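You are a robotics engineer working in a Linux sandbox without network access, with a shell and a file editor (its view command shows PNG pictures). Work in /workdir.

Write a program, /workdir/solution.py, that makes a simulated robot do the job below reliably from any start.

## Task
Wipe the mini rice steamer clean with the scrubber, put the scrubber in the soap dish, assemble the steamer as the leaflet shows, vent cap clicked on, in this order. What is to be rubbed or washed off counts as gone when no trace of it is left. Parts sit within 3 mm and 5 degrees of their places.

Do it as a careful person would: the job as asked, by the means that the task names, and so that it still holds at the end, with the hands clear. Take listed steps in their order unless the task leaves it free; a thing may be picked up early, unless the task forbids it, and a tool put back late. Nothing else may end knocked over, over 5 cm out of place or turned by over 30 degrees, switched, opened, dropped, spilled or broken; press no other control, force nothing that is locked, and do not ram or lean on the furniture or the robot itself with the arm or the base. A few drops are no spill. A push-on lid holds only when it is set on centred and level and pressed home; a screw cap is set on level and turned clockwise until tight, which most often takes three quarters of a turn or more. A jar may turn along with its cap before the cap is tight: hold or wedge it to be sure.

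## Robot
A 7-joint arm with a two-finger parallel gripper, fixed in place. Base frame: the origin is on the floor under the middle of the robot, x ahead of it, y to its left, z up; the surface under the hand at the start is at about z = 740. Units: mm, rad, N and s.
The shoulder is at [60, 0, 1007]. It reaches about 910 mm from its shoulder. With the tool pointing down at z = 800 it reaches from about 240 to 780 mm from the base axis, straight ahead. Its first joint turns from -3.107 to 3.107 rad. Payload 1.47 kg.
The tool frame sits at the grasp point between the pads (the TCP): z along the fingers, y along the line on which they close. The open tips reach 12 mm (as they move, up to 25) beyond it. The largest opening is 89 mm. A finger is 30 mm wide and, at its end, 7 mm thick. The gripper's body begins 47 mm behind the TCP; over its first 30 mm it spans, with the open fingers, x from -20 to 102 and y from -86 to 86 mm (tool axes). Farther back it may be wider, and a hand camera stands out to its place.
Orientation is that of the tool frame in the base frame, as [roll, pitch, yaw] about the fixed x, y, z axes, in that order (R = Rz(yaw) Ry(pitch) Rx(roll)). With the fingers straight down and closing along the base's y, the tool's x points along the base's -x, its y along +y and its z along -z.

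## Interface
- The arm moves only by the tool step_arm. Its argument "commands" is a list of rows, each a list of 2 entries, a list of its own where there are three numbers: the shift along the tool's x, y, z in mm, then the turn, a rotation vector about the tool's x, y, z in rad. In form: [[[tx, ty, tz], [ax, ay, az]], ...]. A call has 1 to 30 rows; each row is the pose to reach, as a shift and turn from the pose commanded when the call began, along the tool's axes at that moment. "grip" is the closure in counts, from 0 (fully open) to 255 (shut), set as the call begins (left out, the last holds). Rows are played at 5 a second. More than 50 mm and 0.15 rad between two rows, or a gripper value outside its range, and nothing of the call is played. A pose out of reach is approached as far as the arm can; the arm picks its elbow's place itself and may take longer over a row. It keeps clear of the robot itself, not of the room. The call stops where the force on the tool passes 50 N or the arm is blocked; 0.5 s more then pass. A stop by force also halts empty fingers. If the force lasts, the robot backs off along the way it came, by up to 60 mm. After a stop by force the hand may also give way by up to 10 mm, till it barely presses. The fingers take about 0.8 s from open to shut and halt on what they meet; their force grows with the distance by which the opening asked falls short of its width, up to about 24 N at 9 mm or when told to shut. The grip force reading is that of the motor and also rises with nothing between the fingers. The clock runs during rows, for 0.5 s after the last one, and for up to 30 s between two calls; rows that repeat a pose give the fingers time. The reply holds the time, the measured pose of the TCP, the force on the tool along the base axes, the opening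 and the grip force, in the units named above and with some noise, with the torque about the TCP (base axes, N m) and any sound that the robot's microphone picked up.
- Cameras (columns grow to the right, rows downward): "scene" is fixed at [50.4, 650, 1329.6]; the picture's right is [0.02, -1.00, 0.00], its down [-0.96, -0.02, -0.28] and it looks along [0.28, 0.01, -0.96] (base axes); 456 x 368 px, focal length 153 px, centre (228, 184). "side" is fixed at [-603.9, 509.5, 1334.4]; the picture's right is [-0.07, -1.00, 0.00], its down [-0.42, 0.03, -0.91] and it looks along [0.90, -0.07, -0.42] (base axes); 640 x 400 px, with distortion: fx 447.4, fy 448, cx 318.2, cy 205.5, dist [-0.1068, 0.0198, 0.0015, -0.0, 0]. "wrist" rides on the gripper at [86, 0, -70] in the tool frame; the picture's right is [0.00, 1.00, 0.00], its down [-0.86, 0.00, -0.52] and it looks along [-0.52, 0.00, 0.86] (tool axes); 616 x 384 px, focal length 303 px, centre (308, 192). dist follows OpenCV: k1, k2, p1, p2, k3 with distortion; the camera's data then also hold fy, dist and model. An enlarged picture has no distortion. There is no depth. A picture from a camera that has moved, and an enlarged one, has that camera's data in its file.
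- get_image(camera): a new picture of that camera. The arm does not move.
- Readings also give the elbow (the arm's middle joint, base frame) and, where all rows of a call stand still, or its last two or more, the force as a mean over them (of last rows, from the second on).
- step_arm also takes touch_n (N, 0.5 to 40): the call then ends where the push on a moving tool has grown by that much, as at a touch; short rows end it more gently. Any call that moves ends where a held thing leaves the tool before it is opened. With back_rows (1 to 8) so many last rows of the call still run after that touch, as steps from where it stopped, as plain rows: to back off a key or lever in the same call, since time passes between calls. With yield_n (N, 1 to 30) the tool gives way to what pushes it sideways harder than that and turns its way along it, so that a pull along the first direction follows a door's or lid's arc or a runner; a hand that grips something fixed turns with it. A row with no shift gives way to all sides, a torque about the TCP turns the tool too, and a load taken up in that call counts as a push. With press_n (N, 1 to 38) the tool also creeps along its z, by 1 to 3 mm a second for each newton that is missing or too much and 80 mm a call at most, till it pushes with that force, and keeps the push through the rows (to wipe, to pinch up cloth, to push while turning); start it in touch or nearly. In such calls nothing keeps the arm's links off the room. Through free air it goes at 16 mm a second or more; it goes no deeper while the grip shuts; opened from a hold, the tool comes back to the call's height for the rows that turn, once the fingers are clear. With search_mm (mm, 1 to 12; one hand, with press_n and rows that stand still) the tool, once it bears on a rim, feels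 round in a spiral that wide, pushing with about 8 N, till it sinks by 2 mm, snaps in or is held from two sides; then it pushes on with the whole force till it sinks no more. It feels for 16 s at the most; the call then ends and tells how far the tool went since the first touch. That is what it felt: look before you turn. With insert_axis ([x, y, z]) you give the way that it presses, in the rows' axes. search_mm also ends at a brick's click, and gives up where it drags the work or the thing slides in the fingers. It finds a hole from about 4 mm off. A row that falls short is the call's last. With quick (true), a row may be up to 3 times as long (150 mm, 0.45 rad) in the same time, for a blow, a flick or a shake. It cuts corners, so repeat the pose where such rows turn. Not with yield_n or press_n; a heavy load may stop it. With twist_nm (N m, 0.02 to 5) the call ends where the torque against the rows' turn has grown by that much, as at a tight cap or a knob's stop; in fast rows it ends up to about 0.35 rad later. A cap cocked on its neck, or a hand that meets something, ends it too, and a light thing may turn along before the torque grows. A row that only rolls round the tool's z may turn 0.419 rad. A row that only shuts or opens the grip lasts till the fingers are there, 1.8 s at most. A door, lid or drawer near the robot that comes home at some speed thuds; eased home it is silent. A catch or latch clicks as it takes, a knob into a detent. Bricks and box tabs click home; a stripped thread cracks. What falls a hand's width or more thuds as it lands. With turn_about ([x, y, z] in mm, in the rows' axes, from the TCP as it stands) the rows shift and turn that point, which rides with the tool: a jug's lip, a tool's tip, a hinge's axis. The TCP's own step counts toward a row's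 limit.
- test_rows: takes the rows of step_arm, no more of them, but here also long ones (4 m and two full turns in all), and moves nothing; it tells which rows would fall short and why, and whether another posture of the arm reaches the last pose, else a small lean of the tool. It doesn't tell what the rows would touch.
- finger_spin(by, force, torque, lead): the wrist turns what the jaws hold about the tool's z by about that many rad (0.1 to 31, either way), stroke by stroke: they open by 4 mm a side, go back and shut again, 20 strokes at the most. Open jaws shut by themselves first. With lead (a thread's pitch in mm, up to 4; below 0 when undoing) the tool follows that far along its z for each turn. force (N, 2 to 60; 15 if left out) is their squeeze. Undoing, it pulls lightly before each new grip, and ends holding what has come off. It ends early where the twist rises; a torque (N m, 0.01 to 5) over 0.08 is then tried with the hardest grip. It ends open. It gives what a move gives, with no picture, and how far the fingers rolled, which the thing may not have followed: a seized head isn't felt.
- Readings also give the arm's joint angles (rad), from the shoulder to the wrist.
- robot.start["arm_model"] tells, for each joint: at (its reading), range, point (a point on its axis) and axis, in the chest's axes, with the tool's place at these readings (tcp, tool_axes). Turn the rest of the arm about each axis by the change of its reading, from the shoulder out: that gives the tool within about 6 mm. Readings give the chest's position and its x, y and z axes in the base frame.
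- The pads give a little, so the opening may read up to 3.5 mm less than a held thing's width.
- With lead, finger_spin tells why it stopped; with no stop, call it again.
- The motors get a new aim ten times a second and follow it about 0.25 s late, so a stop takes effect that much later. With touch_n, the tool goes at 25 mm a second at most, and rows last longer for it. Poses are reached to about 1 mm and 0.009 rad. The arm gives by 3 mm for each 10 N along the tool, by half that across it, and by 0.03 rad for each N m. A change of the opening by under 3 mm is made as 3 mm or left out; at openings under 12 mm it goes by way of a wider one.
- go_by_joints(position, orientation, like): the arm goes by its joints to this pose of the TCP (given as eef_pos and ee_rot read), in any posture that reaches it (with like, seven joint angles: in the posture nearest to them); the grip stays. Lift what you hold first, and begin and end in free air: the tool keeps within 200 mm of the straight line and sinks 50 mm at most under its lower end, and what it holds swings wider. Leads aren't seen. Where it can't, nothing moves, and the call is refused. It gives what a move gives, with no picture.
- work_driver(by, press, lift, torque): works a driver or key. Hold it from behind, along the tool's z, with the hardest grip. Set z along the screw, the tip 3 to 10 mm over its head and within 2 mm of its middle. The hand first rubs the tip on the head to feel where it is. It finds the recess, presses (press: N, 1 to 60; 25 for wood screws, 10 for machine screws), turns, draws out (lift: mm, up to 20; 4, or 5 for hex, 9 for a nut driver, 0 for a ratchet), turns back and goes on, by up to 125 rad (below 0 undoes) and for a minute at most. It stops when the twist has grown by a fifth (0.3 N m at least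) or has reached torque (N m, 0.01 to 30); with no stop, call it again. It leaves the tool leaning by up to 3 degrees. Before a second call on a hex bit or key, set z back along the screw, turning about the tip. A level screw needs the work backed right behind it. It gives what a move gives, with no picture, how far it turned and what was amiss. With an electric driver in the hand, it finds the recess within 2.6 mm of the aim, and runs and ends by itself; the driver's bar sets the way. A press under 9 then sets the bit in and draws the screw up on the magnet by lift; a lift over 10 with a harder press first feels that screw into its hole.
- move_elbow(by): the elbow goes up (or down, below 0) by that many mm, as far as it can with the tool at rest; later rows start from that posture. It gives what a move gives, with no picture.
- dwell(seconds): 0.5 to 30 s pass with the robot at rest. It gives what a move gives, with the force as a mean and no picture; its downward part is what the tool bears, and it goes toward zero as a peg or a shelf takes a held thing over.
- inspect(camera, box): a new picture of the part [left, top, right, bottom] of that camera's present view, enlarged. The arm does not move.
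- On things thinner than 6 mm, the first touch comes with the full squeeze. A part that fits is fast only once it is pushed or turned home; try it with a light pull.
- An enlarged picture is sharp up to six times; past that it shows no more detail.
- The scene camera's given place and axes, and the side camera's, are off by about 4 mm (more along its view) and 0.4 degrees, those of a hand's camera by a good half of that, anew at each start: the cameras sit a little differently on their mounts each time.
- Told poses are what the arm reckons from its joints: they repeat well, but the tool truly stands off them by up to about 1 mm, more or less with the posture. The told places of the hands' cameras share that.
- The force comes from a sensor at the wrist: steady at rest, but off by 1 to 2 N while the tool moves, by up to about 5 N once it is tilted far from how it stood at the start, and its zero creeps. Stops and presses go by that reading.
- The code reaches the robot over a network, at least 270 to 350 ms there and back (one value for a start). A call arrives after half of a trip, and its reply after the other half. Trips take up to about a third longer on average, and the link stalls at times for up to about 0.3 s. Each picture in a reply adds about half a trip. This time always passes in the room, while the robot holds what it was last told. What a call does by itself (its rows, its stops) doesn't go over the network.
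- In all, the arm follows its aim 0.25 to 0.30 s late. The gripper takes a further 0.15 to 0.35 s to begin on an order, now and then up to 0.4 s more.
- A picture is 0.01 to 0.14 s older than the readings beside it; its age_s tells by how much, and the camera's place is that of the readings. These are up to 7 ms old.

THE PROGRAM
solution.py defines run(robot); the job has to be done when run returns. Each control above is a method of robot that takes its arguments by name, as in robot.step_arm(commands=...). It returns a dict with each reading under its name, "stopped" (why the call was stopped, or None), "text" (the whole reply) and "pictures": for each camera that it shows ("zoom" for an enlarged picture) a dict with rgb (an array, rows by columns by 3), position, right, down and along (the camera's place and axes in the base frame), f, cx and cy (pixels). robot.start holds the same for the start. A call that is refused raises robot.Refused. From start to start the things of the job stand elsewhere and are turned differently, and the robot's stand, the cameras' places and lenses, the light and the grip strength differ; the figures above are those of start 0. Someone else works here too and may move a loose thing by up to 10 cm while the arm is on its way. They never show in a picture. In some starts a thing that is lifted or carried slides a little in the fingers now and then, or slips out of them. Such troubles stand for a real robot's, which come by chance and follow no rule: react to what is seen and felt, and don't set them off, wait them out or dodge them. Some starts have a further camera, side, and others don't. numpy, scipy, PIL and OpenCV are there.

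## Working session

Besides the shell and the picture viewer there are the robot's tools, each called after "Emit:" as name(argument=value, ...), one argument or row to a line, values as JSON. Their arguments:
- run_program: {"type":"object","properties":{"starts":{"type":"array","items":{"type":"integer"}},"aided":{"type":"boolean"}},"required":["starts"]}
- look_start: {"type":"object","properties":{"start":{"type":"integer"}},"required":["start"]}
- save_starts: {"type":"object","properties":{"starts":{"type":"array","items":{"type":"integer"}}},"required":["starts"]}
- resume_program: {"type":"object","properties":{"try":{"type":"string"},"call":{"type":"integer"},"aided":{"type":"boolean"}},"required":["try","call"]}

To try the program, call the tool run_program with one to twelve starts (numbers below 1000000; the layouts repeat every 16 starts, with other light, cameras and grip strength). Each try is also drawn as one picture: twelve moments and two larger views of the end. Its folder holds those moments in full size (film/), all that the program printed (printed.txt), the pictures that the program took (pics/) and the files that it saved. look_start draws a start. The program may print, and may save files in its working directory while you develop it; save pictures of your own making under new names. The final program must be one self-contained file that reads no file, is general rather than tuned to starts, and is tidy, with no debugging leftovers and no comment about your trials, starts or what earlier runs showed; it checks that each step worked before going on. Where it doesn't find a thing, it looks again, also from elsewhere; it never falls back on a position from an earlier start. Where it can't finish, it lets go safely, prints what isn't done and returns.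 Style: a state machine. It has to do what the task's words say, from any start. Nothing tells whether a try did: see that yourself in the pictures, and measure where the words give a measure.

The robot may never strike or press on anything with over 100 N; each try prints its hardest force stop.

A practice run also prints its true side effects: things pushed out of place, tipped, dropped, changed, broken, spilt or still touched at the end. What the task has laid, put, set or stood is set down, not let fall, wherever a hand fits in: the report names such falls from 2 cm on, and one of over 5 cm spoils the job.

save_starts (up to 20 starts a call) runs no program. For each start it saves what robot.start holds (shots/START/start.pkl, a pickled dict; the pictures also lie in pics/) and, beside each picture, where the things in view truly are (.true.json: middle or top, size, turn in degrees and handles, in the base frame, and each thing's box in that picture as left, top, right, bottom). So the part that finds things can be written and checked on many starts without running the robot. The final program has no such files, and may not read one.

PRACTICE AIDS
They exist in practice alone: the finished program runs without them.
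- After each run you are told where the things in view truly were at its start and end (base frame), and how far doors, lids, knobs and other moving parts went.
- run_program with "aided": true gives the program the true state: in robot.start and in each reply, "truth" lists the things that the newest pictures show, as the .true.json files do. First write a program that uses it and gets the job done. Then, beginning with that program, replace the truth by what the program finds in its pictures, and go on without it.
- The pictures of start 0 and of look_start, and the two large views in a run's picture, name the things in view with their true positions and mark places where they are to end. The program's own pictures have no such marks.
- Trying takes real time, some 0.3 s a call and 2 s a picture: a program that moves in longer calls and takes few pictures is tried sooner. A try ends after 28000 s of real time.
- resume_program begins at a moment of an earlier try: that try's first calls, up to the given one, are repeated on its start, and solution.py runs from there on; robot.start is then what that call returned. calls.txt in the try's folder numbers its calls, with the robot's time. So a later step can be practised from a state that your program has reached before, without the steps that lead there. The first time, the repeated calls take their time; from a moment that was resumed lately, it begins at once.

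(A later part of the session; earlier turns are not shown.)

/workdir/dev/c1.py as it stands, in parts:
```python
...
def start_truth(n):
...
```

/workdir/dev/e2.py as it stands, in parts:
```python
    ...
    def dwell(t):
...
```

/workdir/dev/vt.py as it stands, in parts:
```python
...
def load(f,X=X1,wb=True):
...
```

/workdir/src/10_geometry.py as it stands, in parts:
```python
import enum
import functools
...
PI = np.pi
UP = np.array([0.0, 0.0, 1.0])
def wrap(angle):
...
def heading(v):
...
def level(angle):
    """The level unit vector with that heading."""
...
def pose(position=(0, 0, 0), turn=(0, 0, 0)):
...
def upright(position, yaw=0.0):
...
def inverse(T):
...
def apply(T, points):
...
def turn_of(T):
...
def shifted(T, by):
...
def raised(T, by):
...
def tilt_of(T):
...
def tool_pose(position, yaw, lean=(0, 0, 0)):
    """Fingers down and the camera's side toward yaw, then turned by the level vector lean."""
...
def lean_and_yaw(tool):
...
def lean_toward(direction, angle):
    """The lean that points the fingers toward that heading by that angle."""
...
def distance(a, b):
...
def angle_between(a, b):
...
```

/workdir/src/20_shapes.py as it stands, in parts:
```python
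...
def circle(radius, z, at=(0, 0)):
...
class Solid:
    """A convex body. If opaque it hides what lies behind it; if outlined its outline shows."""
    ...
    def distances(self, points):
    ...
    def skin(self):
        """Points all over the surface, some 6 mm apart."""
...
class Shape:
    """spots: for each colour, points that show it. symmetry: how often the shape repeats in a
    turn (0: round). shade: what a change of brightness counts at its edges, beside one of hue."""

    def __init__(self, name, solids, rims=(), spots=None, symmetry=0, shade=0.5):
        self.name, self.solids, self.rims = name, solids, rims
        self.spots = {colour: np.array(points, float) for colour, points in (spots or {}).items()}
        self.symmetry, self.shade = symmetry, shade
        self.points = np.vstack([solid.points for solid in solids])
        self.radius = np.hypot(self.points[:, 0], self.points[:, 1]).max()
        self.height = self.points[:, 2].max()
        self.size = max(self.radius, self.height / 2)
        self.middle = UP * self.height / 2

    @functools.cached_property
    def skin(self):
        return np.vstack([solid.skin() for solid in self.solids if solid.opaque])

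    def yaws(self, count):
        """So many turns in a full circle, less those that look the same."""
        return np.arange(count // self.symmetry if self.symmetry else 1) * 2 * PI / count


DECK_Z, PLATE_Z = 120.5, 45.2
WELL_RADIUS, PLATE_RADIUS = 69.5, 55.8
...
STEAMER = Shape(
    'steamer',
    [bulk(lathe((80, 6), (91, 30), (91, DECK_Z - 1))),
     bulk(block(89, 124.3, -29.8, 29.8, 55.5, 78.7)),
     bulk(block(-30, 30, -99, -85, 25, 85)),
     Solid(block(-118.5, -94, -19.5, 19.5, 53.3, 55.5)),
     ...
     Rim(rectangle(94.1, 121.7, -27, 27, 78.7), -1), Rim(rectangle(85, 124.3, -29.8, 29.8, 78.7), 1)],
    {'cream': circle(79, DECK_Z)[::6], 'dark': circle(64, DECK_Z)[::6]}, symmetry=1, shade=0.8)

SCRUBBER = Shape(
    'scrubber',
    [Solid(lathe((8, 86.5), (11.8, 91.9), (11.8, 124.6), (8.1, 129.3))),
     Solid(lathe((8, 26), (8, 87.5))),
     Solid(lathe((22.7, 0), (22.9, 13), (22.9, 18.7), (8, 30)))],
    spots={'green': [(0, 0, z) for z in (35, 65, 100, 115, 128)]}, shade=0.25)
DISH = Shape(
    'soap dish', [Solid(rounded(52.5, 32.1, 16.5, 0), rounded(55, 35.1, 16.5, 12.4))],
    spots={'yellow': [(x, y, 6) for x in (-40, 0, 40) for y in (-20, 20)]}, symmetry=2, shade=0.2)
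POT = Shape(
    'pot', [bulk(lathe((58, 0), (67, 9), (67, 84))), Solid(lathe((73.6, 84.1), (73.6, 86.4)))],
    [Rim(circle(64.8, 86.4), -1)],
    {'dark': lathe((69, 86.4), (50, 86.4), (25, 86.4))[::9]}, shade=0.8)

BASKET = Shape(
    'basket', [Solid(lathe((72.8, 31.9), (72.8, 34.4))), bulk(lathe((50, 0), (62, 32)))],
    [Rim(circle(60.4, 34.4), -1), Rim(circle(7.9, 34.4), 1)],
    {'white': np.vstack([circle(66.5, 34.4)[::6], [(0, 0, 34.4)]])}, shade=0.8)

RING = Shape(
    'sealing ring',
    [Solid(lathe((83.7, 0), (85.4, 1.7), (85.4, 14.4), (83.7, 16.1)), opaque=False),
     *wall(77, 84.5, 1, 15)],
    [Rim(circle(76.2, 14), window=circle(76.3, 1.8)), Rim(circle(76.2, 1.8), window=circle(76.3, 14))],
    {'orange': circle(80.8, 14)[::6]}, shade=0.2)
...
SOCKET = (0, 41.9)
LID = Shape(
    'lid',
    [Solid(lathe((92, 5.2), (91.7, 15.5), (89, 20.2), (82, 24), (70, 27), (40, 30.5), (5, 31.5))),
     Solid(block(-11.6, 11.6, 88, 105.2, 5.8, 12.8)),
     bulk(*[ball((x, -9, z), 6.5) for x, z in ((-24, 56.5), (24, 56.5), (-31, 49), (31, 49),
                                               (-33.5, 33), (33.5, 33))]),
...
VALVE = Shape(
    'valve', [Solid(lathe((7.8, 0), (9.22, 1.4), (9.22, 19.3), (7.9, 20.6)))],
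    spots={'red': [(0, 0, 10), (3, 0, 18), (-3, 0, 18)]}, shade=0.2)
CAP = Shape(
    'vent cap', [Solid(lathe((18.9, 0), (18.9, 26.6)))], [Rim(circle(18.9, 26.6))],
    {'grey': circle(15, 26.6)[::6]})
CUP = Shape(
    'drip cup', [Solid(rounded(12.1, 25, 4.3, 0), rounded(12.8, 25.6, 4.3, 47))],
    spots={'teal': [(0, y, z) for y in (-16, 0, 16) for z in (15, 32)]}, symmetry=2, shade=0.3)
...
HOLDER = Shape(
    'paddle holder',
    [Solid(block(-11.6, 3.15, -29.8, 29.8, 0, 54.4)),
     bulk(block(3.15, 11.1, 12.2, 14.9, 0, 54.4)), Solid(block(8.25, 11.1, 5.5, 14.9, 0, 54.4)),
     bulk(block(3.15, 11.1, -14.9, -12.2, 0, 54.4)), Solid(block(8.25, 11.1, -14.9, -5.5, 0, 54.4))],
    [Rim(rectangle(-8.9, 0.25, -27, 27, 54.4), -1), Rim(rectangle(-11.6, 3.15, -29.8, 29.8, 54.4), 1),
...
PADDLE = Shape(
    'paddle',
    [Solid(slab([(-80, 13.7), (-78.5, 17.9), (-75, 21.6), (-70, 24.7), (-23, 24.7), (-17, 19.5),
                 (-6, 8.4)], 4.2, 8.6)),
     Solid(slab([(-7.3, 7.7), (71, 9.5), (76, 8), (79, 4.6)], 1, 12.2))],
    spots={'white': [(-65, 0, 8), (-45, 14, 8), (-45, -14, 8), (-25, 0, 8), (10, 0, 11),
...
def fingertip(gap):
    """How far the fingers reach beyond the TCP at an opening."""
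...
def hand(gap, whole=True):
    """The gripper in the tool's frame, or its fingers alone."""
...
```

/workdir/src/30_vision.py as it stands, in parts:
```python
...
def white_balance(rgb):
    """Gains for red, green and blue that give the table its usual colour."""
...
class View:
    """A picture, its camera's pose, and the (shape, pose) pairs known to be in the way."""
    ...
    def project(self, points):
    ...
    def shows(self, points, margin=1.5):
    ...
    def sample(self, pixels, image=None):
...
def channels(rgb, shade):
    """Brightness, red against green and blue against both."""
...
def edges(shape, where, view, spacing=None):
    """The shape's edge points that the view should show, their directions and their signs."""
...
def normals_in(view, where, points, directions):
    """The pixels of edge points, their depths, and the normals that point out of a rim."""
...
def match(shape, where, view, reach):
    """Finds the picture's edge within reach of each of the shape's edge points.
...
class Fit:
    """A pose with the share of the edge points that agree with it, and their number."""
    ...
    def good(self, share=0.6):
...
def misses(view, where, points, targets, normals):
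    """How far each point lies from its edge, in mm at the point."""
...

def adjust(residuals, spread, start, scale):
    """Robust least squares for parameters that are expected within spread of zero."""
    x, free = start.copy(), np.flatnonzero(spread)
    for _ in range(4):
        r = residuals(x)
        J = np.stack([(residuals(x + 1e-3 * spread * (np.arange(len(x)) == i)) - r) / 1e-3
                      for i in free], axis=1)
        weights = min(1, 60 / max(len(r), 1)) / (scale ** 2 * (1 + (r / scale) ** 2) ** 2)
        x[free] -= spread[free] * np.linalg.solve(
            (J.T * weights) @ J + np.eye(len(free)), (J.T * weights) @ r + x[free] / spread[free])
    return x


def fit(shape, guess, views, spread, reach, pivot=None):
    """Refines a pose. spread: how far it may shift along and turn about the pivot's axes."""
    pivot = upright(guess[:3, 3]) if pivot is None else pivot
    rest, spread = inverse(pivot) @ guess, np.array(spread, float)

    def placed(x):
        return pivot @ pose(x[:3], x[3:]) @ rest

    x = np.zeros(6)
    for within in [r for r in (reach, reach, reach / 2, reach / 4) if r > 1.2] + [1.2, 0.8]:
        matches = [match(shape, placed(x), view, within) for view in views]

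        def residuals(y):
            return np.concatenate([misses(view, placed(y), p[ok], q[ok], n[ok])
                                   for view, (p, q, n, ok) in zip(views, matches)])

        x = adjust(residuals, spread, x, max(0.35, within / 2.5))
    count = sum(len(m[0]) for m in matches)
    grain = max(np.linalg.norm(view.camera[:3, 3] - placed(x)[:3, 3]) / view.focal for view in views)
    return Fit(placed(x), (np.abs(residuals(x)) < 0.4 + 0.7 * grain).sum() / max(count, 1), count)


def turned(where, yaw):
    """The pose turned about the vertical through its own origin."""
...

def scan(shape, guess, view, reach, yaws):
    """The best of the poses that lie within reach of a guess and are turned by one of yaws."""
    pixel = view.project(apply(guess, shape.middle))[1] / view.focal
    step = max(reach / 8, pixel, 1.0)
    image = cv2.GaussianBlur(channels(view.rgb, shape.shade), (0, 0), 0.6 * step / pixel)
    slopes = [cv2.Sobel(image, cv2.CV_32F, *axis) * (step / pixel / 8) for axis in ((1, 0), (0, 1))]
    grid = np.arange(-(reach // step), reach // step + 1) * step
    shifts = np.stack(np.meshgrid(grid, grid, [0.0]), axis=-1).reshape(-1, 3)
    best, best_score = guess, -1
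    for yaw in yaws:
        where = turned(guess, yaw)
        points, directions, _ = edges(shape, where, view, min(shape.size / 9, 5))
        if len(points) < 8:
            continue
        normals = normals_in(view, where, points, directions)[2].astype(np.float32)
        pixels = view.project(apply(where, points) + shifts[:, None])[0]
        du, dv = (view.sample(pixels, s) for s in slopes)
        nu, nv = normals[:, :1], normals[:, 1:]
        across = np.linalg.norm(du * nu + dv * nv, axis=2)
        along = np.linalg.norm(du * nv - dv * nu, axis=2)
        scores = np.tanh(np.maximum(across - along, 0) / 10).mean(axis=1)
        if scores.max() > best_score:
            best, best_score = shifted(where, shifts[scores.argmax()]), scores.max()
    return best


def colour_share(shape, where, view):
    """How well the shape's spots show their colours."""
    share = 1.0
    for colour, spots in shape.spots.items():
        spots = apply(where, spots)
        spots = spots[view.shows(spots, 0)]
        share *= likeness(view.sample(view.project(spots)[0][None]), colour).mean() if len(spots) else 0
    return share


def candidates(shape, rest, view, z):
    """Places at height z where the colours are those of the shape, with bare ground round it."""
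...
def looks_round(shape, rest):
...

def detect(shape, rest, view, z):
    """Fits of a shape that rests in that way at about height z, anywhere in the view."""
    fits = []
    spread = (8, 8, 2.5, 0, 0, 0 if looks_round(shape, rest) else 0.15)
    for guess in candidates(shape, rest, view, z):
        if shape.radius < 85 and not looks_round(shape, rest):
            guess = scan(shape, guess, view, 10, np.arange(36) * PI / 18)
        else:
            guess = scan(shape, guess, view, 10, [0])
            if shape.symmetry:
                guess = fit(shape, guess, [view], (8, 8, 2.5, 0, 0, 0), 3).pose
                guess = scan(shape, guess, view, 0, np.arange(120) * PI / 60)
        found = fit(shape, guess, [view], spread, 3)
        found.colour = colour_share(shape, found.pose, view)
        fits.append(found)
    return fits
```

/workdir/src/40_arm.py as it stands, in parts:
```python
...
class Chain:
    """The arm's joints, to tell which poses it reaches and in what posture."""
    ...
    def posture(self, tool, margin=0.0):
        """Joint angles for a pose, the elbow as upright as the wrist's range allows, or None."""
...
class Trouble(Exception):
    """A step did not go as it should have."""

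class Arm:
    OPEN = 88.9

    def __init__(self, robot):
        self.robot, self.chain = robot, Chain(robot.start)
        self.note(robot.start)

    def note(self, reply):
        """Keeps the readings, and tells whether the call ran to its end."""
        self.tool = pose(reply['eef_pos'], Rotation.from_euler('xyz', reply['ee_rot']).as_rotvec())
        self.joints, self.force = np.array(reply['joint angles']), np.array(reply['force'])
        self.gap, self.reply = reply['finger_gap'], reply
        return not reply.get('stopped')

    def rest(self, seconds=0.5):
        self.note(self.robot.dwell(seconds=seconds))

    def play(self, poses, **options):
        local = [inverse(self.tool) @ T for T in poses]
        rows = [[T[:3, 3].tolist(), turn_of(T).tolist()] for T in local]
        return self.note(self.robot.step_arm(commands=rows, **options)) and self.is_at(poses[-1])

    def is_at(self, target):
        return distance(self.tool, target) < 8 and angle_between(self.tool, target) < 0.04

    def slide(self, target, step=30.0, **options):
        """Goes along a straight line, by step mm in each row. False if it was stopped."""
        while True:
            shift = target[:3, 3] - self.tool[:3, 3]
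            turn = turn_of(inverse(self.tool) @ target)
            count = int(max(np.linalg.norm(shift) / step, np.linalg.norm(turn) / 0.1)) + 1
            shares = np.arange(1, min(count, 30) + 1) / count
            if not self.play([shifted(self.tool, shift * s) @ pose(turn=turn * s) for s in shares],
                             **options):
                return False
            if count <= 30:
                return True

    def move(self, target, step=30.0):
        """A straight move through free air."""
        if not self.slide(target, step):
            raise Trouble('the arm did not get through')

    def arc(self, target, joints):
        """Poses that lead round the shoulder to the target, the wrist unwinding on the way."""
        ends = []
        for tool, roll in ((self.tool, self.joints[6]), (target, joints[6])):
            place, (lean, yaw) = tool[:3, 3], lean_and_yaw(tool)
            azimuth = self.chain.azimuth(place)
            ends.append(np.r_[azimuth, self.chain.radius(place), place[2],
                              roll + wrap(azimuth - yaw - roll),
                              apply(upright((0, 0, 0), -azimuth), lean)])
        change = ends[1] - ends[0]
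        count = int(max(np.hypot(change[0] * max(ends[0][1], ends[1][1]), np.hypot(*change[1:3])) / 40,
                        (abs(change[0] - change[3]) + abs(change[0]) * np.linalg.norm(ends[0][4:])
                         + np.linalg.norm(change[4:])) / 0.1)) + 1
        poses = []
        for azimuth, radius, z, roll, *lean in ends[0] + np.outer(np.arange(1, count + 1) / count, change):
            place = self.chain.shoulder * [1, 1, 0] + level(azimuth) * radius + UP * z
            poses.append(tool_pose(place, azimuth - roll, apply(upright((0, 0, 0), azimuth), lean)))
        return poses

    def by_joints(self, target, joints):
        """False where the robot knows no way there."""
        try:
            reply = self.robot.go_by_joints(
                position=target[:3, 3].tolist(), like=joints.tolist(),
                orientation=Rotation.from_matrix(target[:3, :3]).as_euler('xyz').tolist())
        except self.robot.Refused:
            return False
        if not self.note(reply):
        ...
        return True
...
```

```bash
cd /workdir; python - <<'E'
s=open('src/30_vision.py').read()
# scan returns ranked poses
a=s.index('def scan('); b=s.index('def colour_share')
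s=s[:a]+'''def scan(shape, guess, view, reach, yaws):
    """For each of yaws, the best pose within reach of a guess; the best of them first."""
    pixel = view.project(apply(guess, shape.middle))[1] / view.focal
    step = max(reach / 8, pixel, 1.0)
    image = cv2.GaussianBlur(channels(view.rgb, shape.shade), (0, 0), 0.6 * step / pixel)
    slopes = [cv2.Sobel(image, cv2.CV_32F, *axis) * (step / pixel / 8) for axis in ((1, 0), (0, 1))]
    grid = np.arange(-(reach // step), reach // step + 1) * step
    shifts = np.stack(np.meshgrid(grid, grid, [0.0]), axis=-1).reshape(-1, 3)
    ranked = [(-1, guess)]
    for yaw in yaws:
        where = turned(guess, yaw)
        points, directions, _ = edges(shape, where, view, min(shape.size / 9, 5))
        if len(points) < 8:
            continue
        normals = normals_in(view, where, points, directions)[2].astype(np.float32)
        pixels = view.project(apply(where, points) + shifts[:, None])[0]
        du, dv = (view.sample(pixels, s) for s in slopes)
        nu, nv = normals[:, :1], normals[:, 1:]
        across = np.linalg.norm(du * nu + dv * nv, axis=2)
        along = np.linalg.norm(du * nv - dv * nu, axis=2)
        scores = (np.tanh(np.maximum(across - along, 0) / 10) - 0.25).sum(axis=1)
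        ranked.append((scores.max(), shifted(where, shifts[scores.argmax()])))
    return [where for _, where in sorted(ranked, key=lambda pair: -pair[0])]


'''+s[b:]
a=s.index('def detect(')
s=s[:a]+'''def share_in_view(shape, where, view):
    return view.shows(apply(where, shape.skin[::5]), 0).mean()


def fit_resting(shape, guess, view, reach):
    """Fits a shape that rests as the guess does, within reach of it but turned any way."""
    spread = (8, 8, 2.5, 0, 0, 0)
    if looks_round(shape, guess):
        return fit(shape, scan(shape, guess, view, reach, [0])[0], [view], spread, 3)
    count = 36
    if shape.radius > 85:  # round but for small marks, so its middle can be found first
        guess = fit(shape, scan(shape, guess, view, reach, [0])[0], [view], spread, 3).pose
        reach, count = 0, 120
    starts = []
    for where in scan(shape, guess, view, reach, np.arange(count) * 2 * PI / count):
        if len(starts) < 3 and all(angle_between(where, other) > 0.5 for other in starts):
            starts.append(where)
    fits = [fit(shape, where, [view], spread[:5] + (0.15,), 3) for where in starts]
    return max(fits, key=lambda found: (found.share - 0.5) * found.count)


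def detect(shape, rest, view, z):
    """The fits of a shape that rests in that way at about height z, anywhere in the view."""
    fits = [fit_resting(shape, guess, view, 10) for guess in candidates(shape, rest, view, z)]
    return [found for found in fits if found.good(0.7) and colour_share(shape, found.pose, view) > 0.6
            and share_in_view(shape, found.pose, view) > 0.85]


'''
open('src/30_vision.py','w').write(s)

s=open('src/40_arm.py').read()
a=s.index('class Arm:')
s=s[:a]+'''class Arm:
    OPEN = 88.9

    def __init__(self, robot):
        self.robot, self.chain = robot, Chain(robot.start)
        self.note(robot.start)

    def note(self, reply):
        """Keeps the readings, and tells whether the call ran to its end."""
        self.tool = pose(reply['eef_pos'], Rotation.from_euler('xyz', reply['ee_rot']).as_rotvec())
        self.joints, self.force = np.array(reply['joint angles']), np.array(reply['force'])
        self.gap, self.rested = reply['finger_gap'], False
        return not reply.get('stopped')

    def rest(self):
        if not self.rested:
            self.note(self.robot.dwell(seconds=0.5))
            self.rested = True

    def is_at(self, target):
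        return distance(self.tool, target) < 8 and angle_between(self.tool, target) < 0.04

    def play(self, poses, **options):
        """Goes through the poses, a row each. False if it was stopped or fell short."""
        for first in range(0, len(poses), 30):
            batch = poses[first:first + 30]
            local = [inverse(self.tool) @ T for T in batch]
            rows = [[T[:3, 3].tolist(), turn_of(T).tolist()] for T in local]
            if not (self.note(self.robot.step_arm(commands=rows, **options)) and self.is_at(batch[-1])):
                return False
        return True

    def slide(self, target, step=30.0, **options):
        """Goes along a straight line, by step mm in each row."""
        shift, turn = target[:3, 3] - self.tool[:3, 3], turn_of(inverse(self.tool) @ target)
        count = int(max(np.linalg.norm(shift) / step, np.linalg.norm(turn) / 0.09)) + 1
        return self.play([shifted(self.tool, shift * share) @ pose(turn=turn * share)
                          for share in np.arange(1, count + 1) / count], **options)

    def move(self, target, step=30.0):
        """A straight move through free air."""
        if not self.slide(target, step):
            raise Trouble('the arm did not get through')

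    def align(self, target):
        """A short move that is corrected till the readings agree with it."""
        for _ in range(3):
            if distance(self.tool, target) < 0.35 and angle_between(self.tool, target) < 0.004:
                return
            self.move(target, 10)
            self.rest()

    def arc(self, target, joints, step):
        """Poses that lead round the shoulder to the target, the wrist unwinding on the way."""
        ends = []
        for tool, roll in ((self.tool, self.joints[6]), (target, joints[6])):
            place, (lean, yaw) = tool[:3, 3], lean_and_yaw(tool)
            azimuth = self.chain.azimuth(place)
            ends.append(np.r_[azimuth, self.chain.radius(place), place[2],
                              azimuth - roll - wrap(azimuth - yaw - roll),
                              apply(upright((0, 0, 0), -yaw), lean)])
        change = ends[1] - ends[0]
        length = np.linalg.norm(change[:3] * [max(ends[0][1], ends[1][1]), 1, 1])
        count = int(max(length / step, (abs(change[3]) + np.linalg.norm(change[4:])) / 0.09)) + 1
        return [tool_pose(self.chain.shoulder * [1, 1, 0] + level(azimuth) * radius + UP * z,
                          yaw, apply(upright((0, 0, 0), yaw), lean))
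                for azimuth, radius, z, yaw, *lean
                in ends[0] + np.outer(np.arange(1, count + 1) / count, change)]

    def swing_to(self, target, step=35.0):
        """A long move through free air, which ends in about the planned posture."""
        joints = self.chain.posture(target)
        if joints is None:
            raise Trouble('a pose is out of reach')
        if abs(self.joints[2] * self.joints[1]) > 0.2:
            self.note(self.robot.move_elbow(by=150))
        if self.play(self.arc(target, joints, step)) and np.abs(joints - self.joints)[3:].max() < 0.3:
            return
        try:
            self.note(self.robot.go_by_joints(
                position=target[:3, 3].tolist(), like=joints.tolist(),
                orientation=Rotation.from_matrix(target[:3, :3]).as_euler('xyz').tolist()))
        except self.robot.Refused:
            pass
        if not self.is_at(target):
            raise Trouble('the arm did not get through')

    def set_gap(self, gap):
        counts = int(np.clip(round((self.OPEN - gap) / self.OPEN * 255), 0, 255))
        self.play([self.tool] * 4, grip=counts)


def camera_pose(picture):
    T = np.eye(4)
    T[:3] = np.transpose([picture[key] for key in ('right', 'down', 'along', 'position')])
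    return T


class Camera:
    """The camera on the wrist."""

    def __init__(self, robot, arm):
        self.robot, self.arm, self.gains = robot, arm, 1.0
        self.blank = robot.start['pictures']['wrist']
        self.mount = inverse(arm.tool) @ camera_pose(self.blank)

    def view_of(self, picture, screens):
        fingers = (hand(round(self.arm.gap), whole=False), self.arm.tool)
        return View(picture, self.arm.tool @ self.mount, self.gains, [fingers, *screens])

    def wide(self, screens=(), balance=False):
        self.arm.rest()
        picture = self.robot.get_image(camera='wrist')['pictures']['wrist']
        if balance:
            self.gains = white_balance(picture['rgb'])
        return self.view_of(picture, screens)

    def close_up(self, points, margin, screens=()):
        """A picture enlarged to show the points, and margin mm round them."""
        self.arm.rest()
        frame = self.view_of(self.blank, ())
        pixels, depth = frame.project(points)
        size, border = np.array(frame.rgb.shape[1::-1]), (margin * frame.focal / depth)[:, None]
        low = np.clip((pixels - border).min(axis=0), 0, size - 64)
        high = np.clip((pixels + border).max(axis=0), low + 64, size)
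        if ((high - low) / size).max() > 0.85:
            return self.wide(screens)
        box = [int(edge) for edge in (*low, *high)]
        return self.view_of(self.robot.inspect(camera='wrist', box=box)['pictures']['zoom'], screens)

    def aim(self, point, away, yaw, lean):
        """The tool's pose that has the camera look at a point from so far away."""
        tool = tool_pose((0, 0, 0), yaw, lean_toward(yaw, lean))
        camera = tool @ self.mount
        return shifted(tool, point - away * camera[:3, 2] - camera[:3, 3])

    def calibrate(self, shape, guess, views):
        """Finds how the camera truly sits, from several views of one upright thing.
        Gives that thing's fit."""
        cameras = [view.camera for view in views]
        spread = np.array([1.5, 1.5, 2, 0.006, 0.006, 0.006, 8, 8, 3, 0.05])

        def placed(x):
            for view, camera in zip(views, cameras):
                view.camera = camera @ pose(x[:3], x[3:6])
            return shifted(turned(guess, x[9]), x[6:9])

        x = np.zeros(10)
        for within in (6, 4, 2, 1.2, 0.8):
            matches = [match(shape, placed(x), view, within) for view in views]
            x = adjust(lambda y: all_misses(views, placed(y), matches), spread, x,
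                       max(0.35, within / 2.5), 400)
        found = fit(shape, placed(x), views, (1, 1, 1, 0, 0, 0.01), 1)
        if found.good():
            self.mount = self.mount @ pose(x[:3], x[3:6])
        return found


'''
open('src/40_arm.py','w').write(s)

s=open('src/30_vision.py').read()
s=s.replace('''def adjust(residuals, spread, start, scale):
    """Robust least squares for parameters that are expected within spread of zero."""''','''def all_misses(views, where, matches):
    return np.concatenate([misses(view, where, points[found], targets[found], normals[found])
                           for view, (points, targets, normals, found) in zip(views, matches)])


def adjust(residuals, spread, start, scale, worth=60):
    """Robust least squares for parameters that are expected within spread of zero.
    The residuals count as that many independent ones at most."""''')
s=s.replace("min(1, 60 / max(len(r), 1))","min(1, worth / max(len(r), 1))")
s=s.replace('''
        def residuals(y):
            return np.concatenate([misses(view, placed(y), p[ok], q[ok], n[ok])
                                   for view, (p, q, n, ok) in zip(views, matches)])

        x = adjust(residuals, spread, x, max(0.35, within / 2.5))
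''','''        x = adjust(lambda y: all_misses(views, placed(y), matches), spread, x, max(0.35, within / 2.5))
''')
s=s.replace("    return Fit(placed(x), (np.abs(residuals(x)) < 0.4 + 0.7 * grain).sum() / max(count, 1), count)","    agreeing = (np.abs(all_misses(views, placed(x), matches)) < 0.4 + 0.7 * grain).sum()\n    return Fit(placed(x), agreeing / max(count, 1), count)")
open('src/30_vision.py','w').write(s)
E
cat > src/50_plan.py <<'E'
# ---------------------------------------------------------------------------------------
# The parts: where the pads take each one, and where it goes
# ---------------------------------------------------------------------------------------

@dataclasses.dataclass(eq=False)
class Part:
    shape: Shape
    base: Shape          # the thing that takes it
    seat: np.ndarray     # its place in that thing's frame
    entry: float         # from how high over its place it can touch something
    pinch: tuple         # the point that the pads close on, along the part's y
    width: float         # the part's width there
    depth: float         # how far the pads reach below that point
    most_pitch: float = 0.5
    rolls: tuple = (0,)  # leans of the hand about the pads' level line that the part allows
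    drop: float = 0.0    # how far over its place the fingers meet something
    push: float = 0.0    # the force that takes it home

    @property
    def opening(self):
        return self.width + 20


PARTS = [
    Part(SCRUBBER, DISH, pose((0, 0, 4)), 10, (0, 0, 111), 23.6, 17),
    Part(POT, STEAMER, pose((0, 0, PLATE_Z)), 81, (0, 68.5, 85.2), 10.5, 8, most_pitch=0.2),
    Part(BASKET, POT, pose((0, 0, 54.5)), 32, (0, 0, 25), 15.8, 9),
    Part(RING, STEAMER, pose((0, 0, DECK_Z)), 15, (0, 80.2, 12.5), 10.5, 4, most_pitch=0.2, drop=5),
    Part(LID, STEAMER, pose((0, 0, 126)), 14, (0, -9, 56.5), 13, 12, rolls=(0, 0.2, -0.2, 0.38, -0.38)),
    Part(VALVE, LID, pose((*SOCKET, 24)), 17, (0, 0, 16.5), 18.4, 4, drop=4),
    Part(CAP, LID, pose((*SOCKET, 30)), 16, (0, 0, 18), 37.8, 9, push=30),
    Part(CUP, STEAMER, pose((107.9, 0, 57.5)), 22, (0, 0, 38), 51, 9),
    Part(HOLDER, STEAMER, pose((-106.4, 0, 55.5)), 41, (-4.2, 0, 45), 59.6, 10),
    Part(PADDLE, HOLDER, pose((-4.3, 0, 83), (0, -PI / 2, 0)), 52, (35, 0, 6.6), 17.2, 5, most_pitch=1.0)]


def grasp_pose(point, yaw, pitch, roll, depth, gap):
    """The tool's pose with the pads about a point, and their lowest corner depth below it."""
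    side, slant = (1 if pitch >= 0 else -1), max(abs(pitch), 1e-6)
    middle = (min(depth / np.tan(slant), 30 * np.cos(slant)) - depth * np.tan(slant)) / 2
    return (tool_pose(point, yaw) @ pose(turn=(roll, 0, 0))
            @ pose((-side * middle, 0, depth), (0, pitch, 0)) @ pose((side * 15, 0, -fingertip(gap))))


def lean_of(tool):
    return np.arccos(np.clip(-tool[2, 2], -1, 1))


class World:
    """Where the things are, and which poses of the hand that leaves free."""

    def __init__(self, chain):
        self.chain, self.table_z = chain, 740.0
        self.poses = {}      # of the shapes that have been found and are not in the hand
        self.placed = []     # the parts that are in their places
        self.vacated = []    # (point, radius) of flat places where a part has stood

    def others(self, *shapes):
        return [(shape, where) for shape, where in self.poses.items() if shape not in shapes]

    def update(self, shape, where):
        """Notes a new pose; what sits on the thing goes with it."""
        for part in self.placed:
            if part.base is shape:
                self.update(part.shape, where @ inverse(self.poses[shape]) @ self.poses[part.shape])
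        self.poses[shape] = where

    def top(self):
        return max([self.table_z + 150] + [apply(where, shape.points)[:, 2].max()
                                           for shape, where in self.poses.items()])

    def clearance(self, mover, at, *ignored):
        """The least distance from a shape at a pose to the other things, up to 30 mm."""
        least, local = 30.0, inverse(at)
        low, high = mover.points.min(axis=0) - least, mover.points.max(axis=0) + least
        for shape, where in self.others(*ignored):
            points = apply(local @ where, shape.skin)
            points = points[((points > low) & (points < high)).all(axis=1)]
            if len(points):
                least = min(least, *[solid.distances(points).min() for solid in mover.solids])
        return least

    def cost(self, tool, gap, lift, *ignored):
        """How awkward it is to come down by lift to a pose. Infinite where it can't be done."""
        gripper = hand(round(gap))
        if lean_of(tool) > 1.0 or apply(tool, gripper.points)[:, 2].min() < self.table_z + 0.5 \
                or apply(tool, hand(0).solids[-1].points)[:, 2].min() < self.table_z + 30:
            return np.inf
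        postures = [self.chain.posture(raised(tool, by), 0.1) for by in (lift, 0)]
        if any(joints is None for joints in postures):
            return np.inf
        room = min(self.clearance(gripper, raised(tool, by), *ignored) for by in (0, 20, 45))
        if room < 1:
            return np.inf
        return (4 * lean_of(tool) ** 2 + 0.05 * postures[1][6] ** 2 + 3 * max(0, 1 - room / 15) ** 2
                + 3 * max(0, 0.9 - postures[0][3]))

    def grasps(self, part, where):
        """The tool's poses that would take the part at that pose, the most upright first."""
        found = []
        for turn in np.arange(24) * PI / 12 if part.shape.symmetry == 0 else [0]:
            frame = where @ upright((0, 0, 0), turn)
            if abs(frame[2, 1]) > 0.1:
                continue
            point = apply(frame, part.pinch)
            depth = min(part.depth, point[2] - apply(where, part.shape.points)[:, 2].min() - 1.5)
            for side in (1, -1) if part.shape.symmetry or part.pinch[1] else (1,):
                yaw = heading(frame[:3, 1]) + side * PI / 2
                found += [grasp_pose(point, yaw, pitch, roll, depth, part.width)
                          for pitch in (0, 0.17, -0.17, 0.33, -0.33, 0.47, 0.7, 0.85)
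                          for roll in part.rolls if abs(pitch) <= part.most_pitch]
        return sorted(found, key=lean_of)

    def seats(self, part):
        """The poses of the part in its place, in the frame of its base."""
        count = part.shape.symmetry or 24
        if part.shape is PADDLE:
            return [part.seat @ pose(turn=(roll, 0, 0)) for roll in (0, PI)]
        return [part.seat @ upright((0, 0, 0), 2 * PI * k / count) for k in range(count)]

    def best_seat(self, part, held):
        """(cost, seat) for a part that has the pose held in the tool's frame."""
        base = self.poses[part.base]
        ignored = [part.shape] + ([shape for shape in (POT, BASKET, LID, STEAMER)] if part.drop
                                  or part.shape is POT else [])
        options = []
        for seat in self.seats(part):
            tool = base @ seat @ inverse(held)
            cost = self.cost(tool, part.width + 10, part.entry + 50, *ignored)
            outward = (base @ seat - self.poses[STEAMER])[:3, 3] * [1, 1, 0]
            if part.shape in (CUP, HOLDER, PADDLE) and outward @ tool[:3, 0] < 0:
                cost += 2  # the camera would be over the lid, and not see the place
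            options.append((cost, seat))
        return min(options, key=lambda option: option[0])

    def best_grasp(self, part, where, then):
        """(cost, tool's pose) to take the part, with the cost of what then is done with it."""
        best, later = (np.inf, None), {}
        for tool in self.grasps(part, where):
            if 4 * lean_of(tool) ** 2 >= best[0]:
                break
            cost = self.cost(tool, part.opening, 100, part.shape)
            if cost < best[0]:
                held = inverse(tool) @ where
                key = (held[:3, 2:] if part.shape.symmetry == 0 else held[:3]).round(2).tobytes()
                if key not in later:
                    later[key] = then(part, held)[0]
                best = min(best, (cost + later[key], tool), key=lambda option: option[0])
        return best

    def best_pause(self, part, held):
        """(cost, pose) to set the part down on a free place, to be taken anew from there."""
        options = []
        for point, radius in self.vacated:
            for yaw in np.arange(12) * PI / 6 if radius > part.shape.radius - 5 else []:
                where = upright(point, yaw)
                if self.clearance(part.shape, where, part.shape) > 15:
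                    options.append((self.cost(where @ inverse(held), part.opening, 100, part.shape), where))
        best = (np.inf, None)
        for cost, where in sorted(options, key=lambda option: option[0]):
            if cost + self.least_cost(part) < best[0]:
                best = min(best, (cost + self.best_grasp(part, where, self.best_seat)[0], where),
                           key=lambda option: option[0])
        return best

    @staticmethod
    def least_cost(part):
        return 2 * tilt_of(part.seat) ** 2


E
sed -i 's/^import enum$/import dataclasses\nimport enum/' src/10_geometry.py
cat > /tmp/t.py <<'E'
exec(open('/workdir/dev/c1.py').read())
for n in map(int,sys.argv[1:]):
    ch=Chain(pickle.load(open(f'/workdir/shots/{n}/start.pkl','rb'))); W=World(ch); W.poses=start_truth(n); out=[]
    for p in PARTS:
        t=time.time(); wh=W.poses[p.shape]; c,T=W.best_grasp(p,wh,W.best_seat); txt=''
        if T is None or c>7:
            c0=c; c,T=W.best_grasp(p,wh,W.best_pause)
            if T is None: out.append(p.shape.name+' FAIL'); continue
            txt='[%.1f pause l%d]'%(c0,np.degrees(lean_of(T))); wh=W.best_pause(p,inverse(T)@wh)[1]; c,T=W.best_grasp(p,wh,W.best_seat)
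        H=inverse(T)@wh; c2,seat=W.best_seat(p,H); G=W.poses[p.base]@seat
        out.append('%s%s %.1f/%.1f l%d q%d/%d t%.0f'%(p.shape.name[-6:],txt,c-c2,c2,np.degrees(lean_of(T)),np.degrees(ch.posture(T)[6]),np.degrees(ch.posture(G@inverse(H))[6]),time.time()-t))
        W.vacated.append((W.poses[p.shape][:3,3],p.shape.radius if p.shape.symmetry==0 or p.shape is LID else 0)); W.poses[p.shape]=G; W.placed.append(p)
    print(n,'; '.join(out),flush=True)
E
time python /tmp/t.py 0 1 10 13
```

```text
0 rubber 0.6/0.4 l18 q-9/-3 t2; pot 0.0/0.0 l0 q0/-1 t0; basket FAIL; g ring 0.0/0.0 l0 q-6/-2 t0; lid 0.6/0.6 l18 q7/110 t1; valve 0.1/0.1 l9 q-1/6 t1; nt cap 0.0/0.4 l0 q-45/5 t2; ip cup 0.1/1.4 l0 q75/85 t0; holder 0.2/0.7 l0 q-116/-73 t0; paddle FAIL
Still running in the background as job /tmp/bash_jobs.1000/00ccbe874e1b (pid 2393).
```

```bash
cd /workdir; kill -- -$(cat /tmp/bash_jobs.1000/00ccbe874e1b/pid); python - <<'E'
s=open('src/20_shapes.py').read()
s=s.replace('''    turn (0: round). shade: what a change of brightness counts at its edges, beside one of hue."""

    def __init__(self, name, solids, rims=(), spots=None, symmetry=0, shade=0.5):
        self.name, self.solids, self.rims = name, solids, rims''','''    turn (0: round). shade: what a change of brightness counts at its edges, beside one of hue.
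    hollow: the radius of the opening in its top."""

    def __init__(self, name, solids, rims=(), spots=None, symmetry=0, shade=0.5, hollow=0):
        self.name, self.solids, self.rims, self.hollow = name, solids, rims, hollow''')
s=s.replace('''        return np.vstack([solid.skin() for solid in self.solids if solid.opaque])

    def yaws(self, count):
        """So many turns in a full circle, less those that look the same."""
        return np.arange(count // self.symmetry if self.symmetry else 1) * 2 * PI / count
''','''        points = np.vstack([solid.skin() for solid in self.solids if solid.opaque])
        return points[np.hypot(points[:, 0], points[:, 1]) >= self.hollow]
''')
s=s.replace("'dark': circle(64, DECK_Z)[::6]}, symmetry=1, shade=0.8)","'dark': circle(64, DECK_Z)[::6]},\n    symmetry=1, shade=0.8, hollow=WELL_RADIUS)")
s=s.replace("(25, 86.4))[::9]}, shade=0.8)","(25, 86.4))[::9]}, shade=0.8, hollow=64.8)")
s=s.replace("[(0, 0, 34.4)]])}, shade=0.8)","[(0, 0, 34.4)]])}, shade=0.8, hollow=60.4)")
open('src/20_shapes.py','w').write(s)
s=open('src/50_plan.py').read()
a=s.index('    def best_seat')
s=s[:a]+'''    def best_seat(self, part, held):
        """(cost, seat) for a part that has the pose held in the tool's frame."""
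        options = []
        for seat in self.seats(part):
            goal = self.poses[part.base] @ seat
            tool = raised(goal, part.drop + 4) @ inverse(held)
            cost = self.cost(tool, part.width + 10, part.entry + 40, part.shape)
            outward = (goal - self.poses[STEAMER])[:3, 3] * [1, 1, 0]
            if np.linalg.norm(outward) > 80 and outward @ tool[:3, 0] < 0:
                cost += 2  # the camera would be over the lid, and not see the place
            options.append((cost, seat))
        return cheapest(options)

    def best_grasp(self, part, where, then):
        """(cost, tool's pose) to take the part, with the cost of what then is done with it."""
        best, later = (np.inf, None), {}
        for tool in self.grasps(part, where):
            if 4 * lean_of(tool) ** 2 >= best[0]:
                break
            held = inverse(tool) @ where
            key = tuple(held[:3, 2 if part.shape.symmetry == 0 else 0:].round(2).flat)
            cost = later.get(key, 0)
            if cost < best[0]:
                cost += self.cost(tool, part.opening, 100, part.shape)
            if cost < best[0] and key not in later:
                later[key] = then(part, held)[0]
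                cost += later[key]
            best = cheapest([best, (cost, tool)])
        return best

    def pauses(self, part):
        """(cost, pose) for free places from which the part could be taken to its own."""
        options = []
        for point, radius in self.vacated:
            for yaw in np.arange(12) * PI / 6 if radius > part.shape.radius - 5 else []:
                where = upright(point, yaw)
                if self.clearance(part.shape, where, part.shape) > 15:
                    options.append((self.best_grasp(part, where, self.best_seat)[0], where))
        return sorted(options, key=lambda option: option[0])[:10]

    def best_pause(self, part, held, pauses):
        return cheapest([(cost + self.cost(where @ inverse(held), part.opening, 100, part.shape), where)
                         for cost, where in pauses])


'''
s=s.replace('''class World:''','''def cheapest(options):
    return min(options, key=lambda option: option[0], default=(np.inf, None))


class World:''')
s=s.replace('''        postures = [self.chain.posture(raised(tool, by), 0.1) for by in (lift, 0)]
        if any(joints is None for joints in postures):
            return np.inf
''','''        high = self.chain.posture(raised(tool, lift), 0.1)
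        low = high if high is None else self.chain.posture(tool, 0.1)
        if low is None:
            return np.inf
''').replace("postures[1][6]","low[6]").replace("postures[0][3]","high[3]")
open('src/50_plan.py','w').write(s)
s=open('/tmp/t.py').read()
s=s.replace("c,T=W.best_grasp(p,wh,W.best_pause)","PS=W.pauses(p); c,T=W.best_grasp(p,wh,lambda a,b:W.best_pause(a,b,PS))").replace("W.best_pause(p,inverse(T)@wh)","W.best_pause(p,inverse(T)@wh,PS)")
open('dev/p1.py','w').write(s)
E
export OMP_NUM_THREADS=1; time timeout 300 python dev/p1.py 0 1 10 13
```

```text
0 rubber 0.6/0.6 l18 q-9/-105 t1; pot 0.0/0.9 l0 q0/-1 t1; basket 0.0/0.0 l0 q0/5 t0; g ring 0.0/1.6 l0 q-6/-2 t1; lid 0.6/0.6 l18 q7/110 t0; valve 0.1/1.5 l9 q-1/6 t1; nt cap 0.0/0.4 l0 q0/-9 t1; ip cup 0.1/1.4 l0 q75/85 t0; holder 0.2/0.6 l0 q-116/-73 t0; paddle FAIL
1 rubber 0.0/0.1 l0 q2/-58 t0; pot 0.0/0.9 l0 q1/0 t1; basket 0.0/0.0 l0 q-2/-5 t0; g ring 0.0/1.6 l0 q-3/-1 t1; lid 0.0/0.2 l0 q17/99 t0; valve 0.0/1.5 l0 q1/-6 t1; nt cap 0.0/0.4 l0 q0/-6 t1; ip cup 0.5/4.6 l9 q149/-109 t0; holder 0.1/0.6 l0 q-95/-66 t0; paddle[inf pause l0] 3.2/2.1 l48 q133/-38 t3
10 rubber 0.2/0.1 l0 q-3/-90 t1; pot 0.0/0.9 l0 q5/7 t1; basket 0.0/0.0 l0 q-5/0 t0; g ring 0.0/1.6 l0 q4/5 t1; lid 0.1/0.1 l9 q12/16 t0; valve 0.0/1.5 l0 q5/3 t1; nt cap 0.0/0.4 l0 q-4/-41 t1; ip cup 0.1/1.3 l0 q86/11 t0; holder 0.2/1.0 l0 q-108/-161 t0; paddle[inf pause l0] 2.2/3.1 l40 q-132/-62 t3
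13 rubber 0.0/0.1 l0 q-1/93 t1; pot 0.0/0.9 l0 q3/-2 t1; basket 0.0/0.0 l0 q-6/5 t0; g ring 0.0/1.6 l0 q3/0 t1; lid 0.0/0.1 l0 q-1/95 t0; valve 0.0/1.5 l0 q-5/5 t1; nt cap 0.0/0.4 l0 q6/-9 t1; ip cup 0.1/1.4 l0 q-63/83 t0; holder 0.2/0.6 l0 q-118/-72 t0; paddle[inf pause l18] 2.2/3.1 l40 q129/-47 t2
real	0m30.999s
user	0m30.602s
sys	0m0.071s
```

```bash
cd /workdir; python - <<'E'
s=open('src/50_plan.py').read()
s=s.replace("52, (35, 0, 6.6), 17.2, 5,","52, (20, 0, 6.6), 16.5, 5,")
s=s.replace("part.entry + 40, part.shape)","part.entry + 20, part.shape)")
s=s.replace('''        self.vacated = []    # (point, radius) of flat places where a part has stood
''','''        self.vacated = []    # (point, radius) of flat places where a part has stood
        self.area = None     # round the robot and the things; walls may stand beyond it

    def note_area(self):
        points = np.vstack([self.chain.shoulder + circle(150, 0)]
                           + [apply(where, shape.points) for shape, where in self.poses.items()])
        self.area = Solid(points * [1, 1, 0], points * [1, 1, 0] + UP * 3000)
''')
a=s.index("        gripper = hand(round(gap))"); b=s.index("        high = self")
s=s[:a]+'''        gripper = hand(round(gap))
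        points = apply(tool, gripper.points)
        beyond = self.area.distances(points).max()
        if lean_of(tool) > 1.0 or beyond > 150 or points[:, 2].min() < self.table_z + 0.5:
            return np.inf
'''+s[b:]
s=s.replace("                + 3 * max(0, 0.9 - high[3]))","                + 3 * max(0, 0.9 - high[3]) + 4 * max(0, 0.3 - low[5]) + max(0, beyond / 50 - 1) ** 2)")
s=s.replace("for pitch in (0, 0.17, -0.17, 0.33, -0.33, 0.47, 0.7, 0.85)","for pitch in (0, 0.17, -0.17, 0.33, -0.33, 0.47, 0.7, 0.85, 0.98)")
open('src/50_plan.py','w').write(s)
s=open('dev/p1.py').read()
s=s.replace("out=[]","out=[]; W.note_area()")
open('dev/p1.py','w').write(s)
E
cat > /tmp/t.py <<'E'
sys=__import__('sys'); sys.argv=['','1']
src=open('/workdir/dev/p1.py').read().replace("for p in PARTS:","for p in PARTS[:7]:"); exec(src)
p=PARTS[7]; wh=W.poses[CUP]
for T in W.grasps(p,wh):
    H=inverse(T)@wh; print(np.degrees(lean_of(T)).round(),T[:3,0],T[:3,2],ch.posture(T),round(W.cost(T,p.opening,100,CUP),1),round(W.clearance(hand(71),T,CUP)),[round(W.cost(raised(W.poses[STEAMER]@s,4)@inverse(H),61,40,CUP),1) for s in W.seats(p)])
E
export OMP_NUM_THREADS=1; python /tmp/t.py;  timeout 300 python dev/p1.py 0 | cut -d';' -f10
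```

```text
1 rubber 0.0/0.1 l0 q-12/-58 t0; pot 0.0/0.9 l0 q1/0 t1; basket 0.0/0.0 l0 q-2/-5 t0; g ring 0.0/1.6 l0 q-3/-1 t1; lid 0.0/0.2 l0 q17/99 t0; valve 0.0/1.5 l0 q16/-6 t1; nt cap 0.0/0.4 l0 q0/-6 t1
0.0 [0.84 0.54 0.  ] [ 0. -0. -1.] [-0.17 -0.49  0.    3.08  0.    0.55 -0.74] inf 11 [inf, np.float64(1.4)]
0.0 [-0.84 -0.54  0.  ] [-0.  0. -1.] [-0.17 -0.49  0.    3.08  0.    0.55  2.4 ] inf 28 [np.float64(1.4), inf]
10.0 [0.83 0.54 0.17] [ 0.14  0.09 -0.99] None inf 23 [np.float64(2.6), inf]
10.0 [ 0.83  0.54 -0.17] [-0.14 -0.09 -0.99] [-0.09 -0.37  0.    2.96 -0.16  0.69 -0.53] inf -6 [inf, np.float64(1.5)]
10.0 [-0.83 -0.54  0.17] [-0.14 -0.09 -0.99] [-0.09 -0.37  0.    2.96 -0.16  0.69  2.61] 0.5 27 [inf, np.float64(2.6)]
10.0 [-0.83 -0.54 -0.17] [ 0.14  0.09 -0.99] None inf 28 [np.float64(1.5), inf]
19.0 [0.79 0.52 0.32] [ 0.27  0.18 -0.95] None inf 30 [np.float64(2.3), inf]
19.0 [ 0.79  0.52 -0.32] [-0.27 -0.18 -0.95] [-0.01 -0.24  0.    2.84 -0.25  0.84 -0.4 ] inf -14 [inf, np.float64(2.1)]
19.0 [-0.79 -0.52  0.32] [-0.27 -0.18 -0.95] [-0.02 -0.24  0.    2.84 -0.25  0.84  2.74] 0.8 24 [inf, np.float64(2.3)]
19.0 [-0.79 -0.52 -0.32] [ 0.27  0.18 -0.95] None inf 30 [np.float64(2.1), inf]
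27.0 [0.75 0.49 0.45] [ 0.38  0.25 -0.89] None inf 30 [np.float64(3.2), inf]
27.0 [-0.75 -0.49  0.45] [-0.38 -0.25 -0.89] [ 0.04 -0.13  0.    2.74 -0.29  0.96  2.82] 1.6 10 [inf, np.float64(3.2)]
 paddle[inf pause l9] 4.2/1.7 l56 q-133/-56 t3
```

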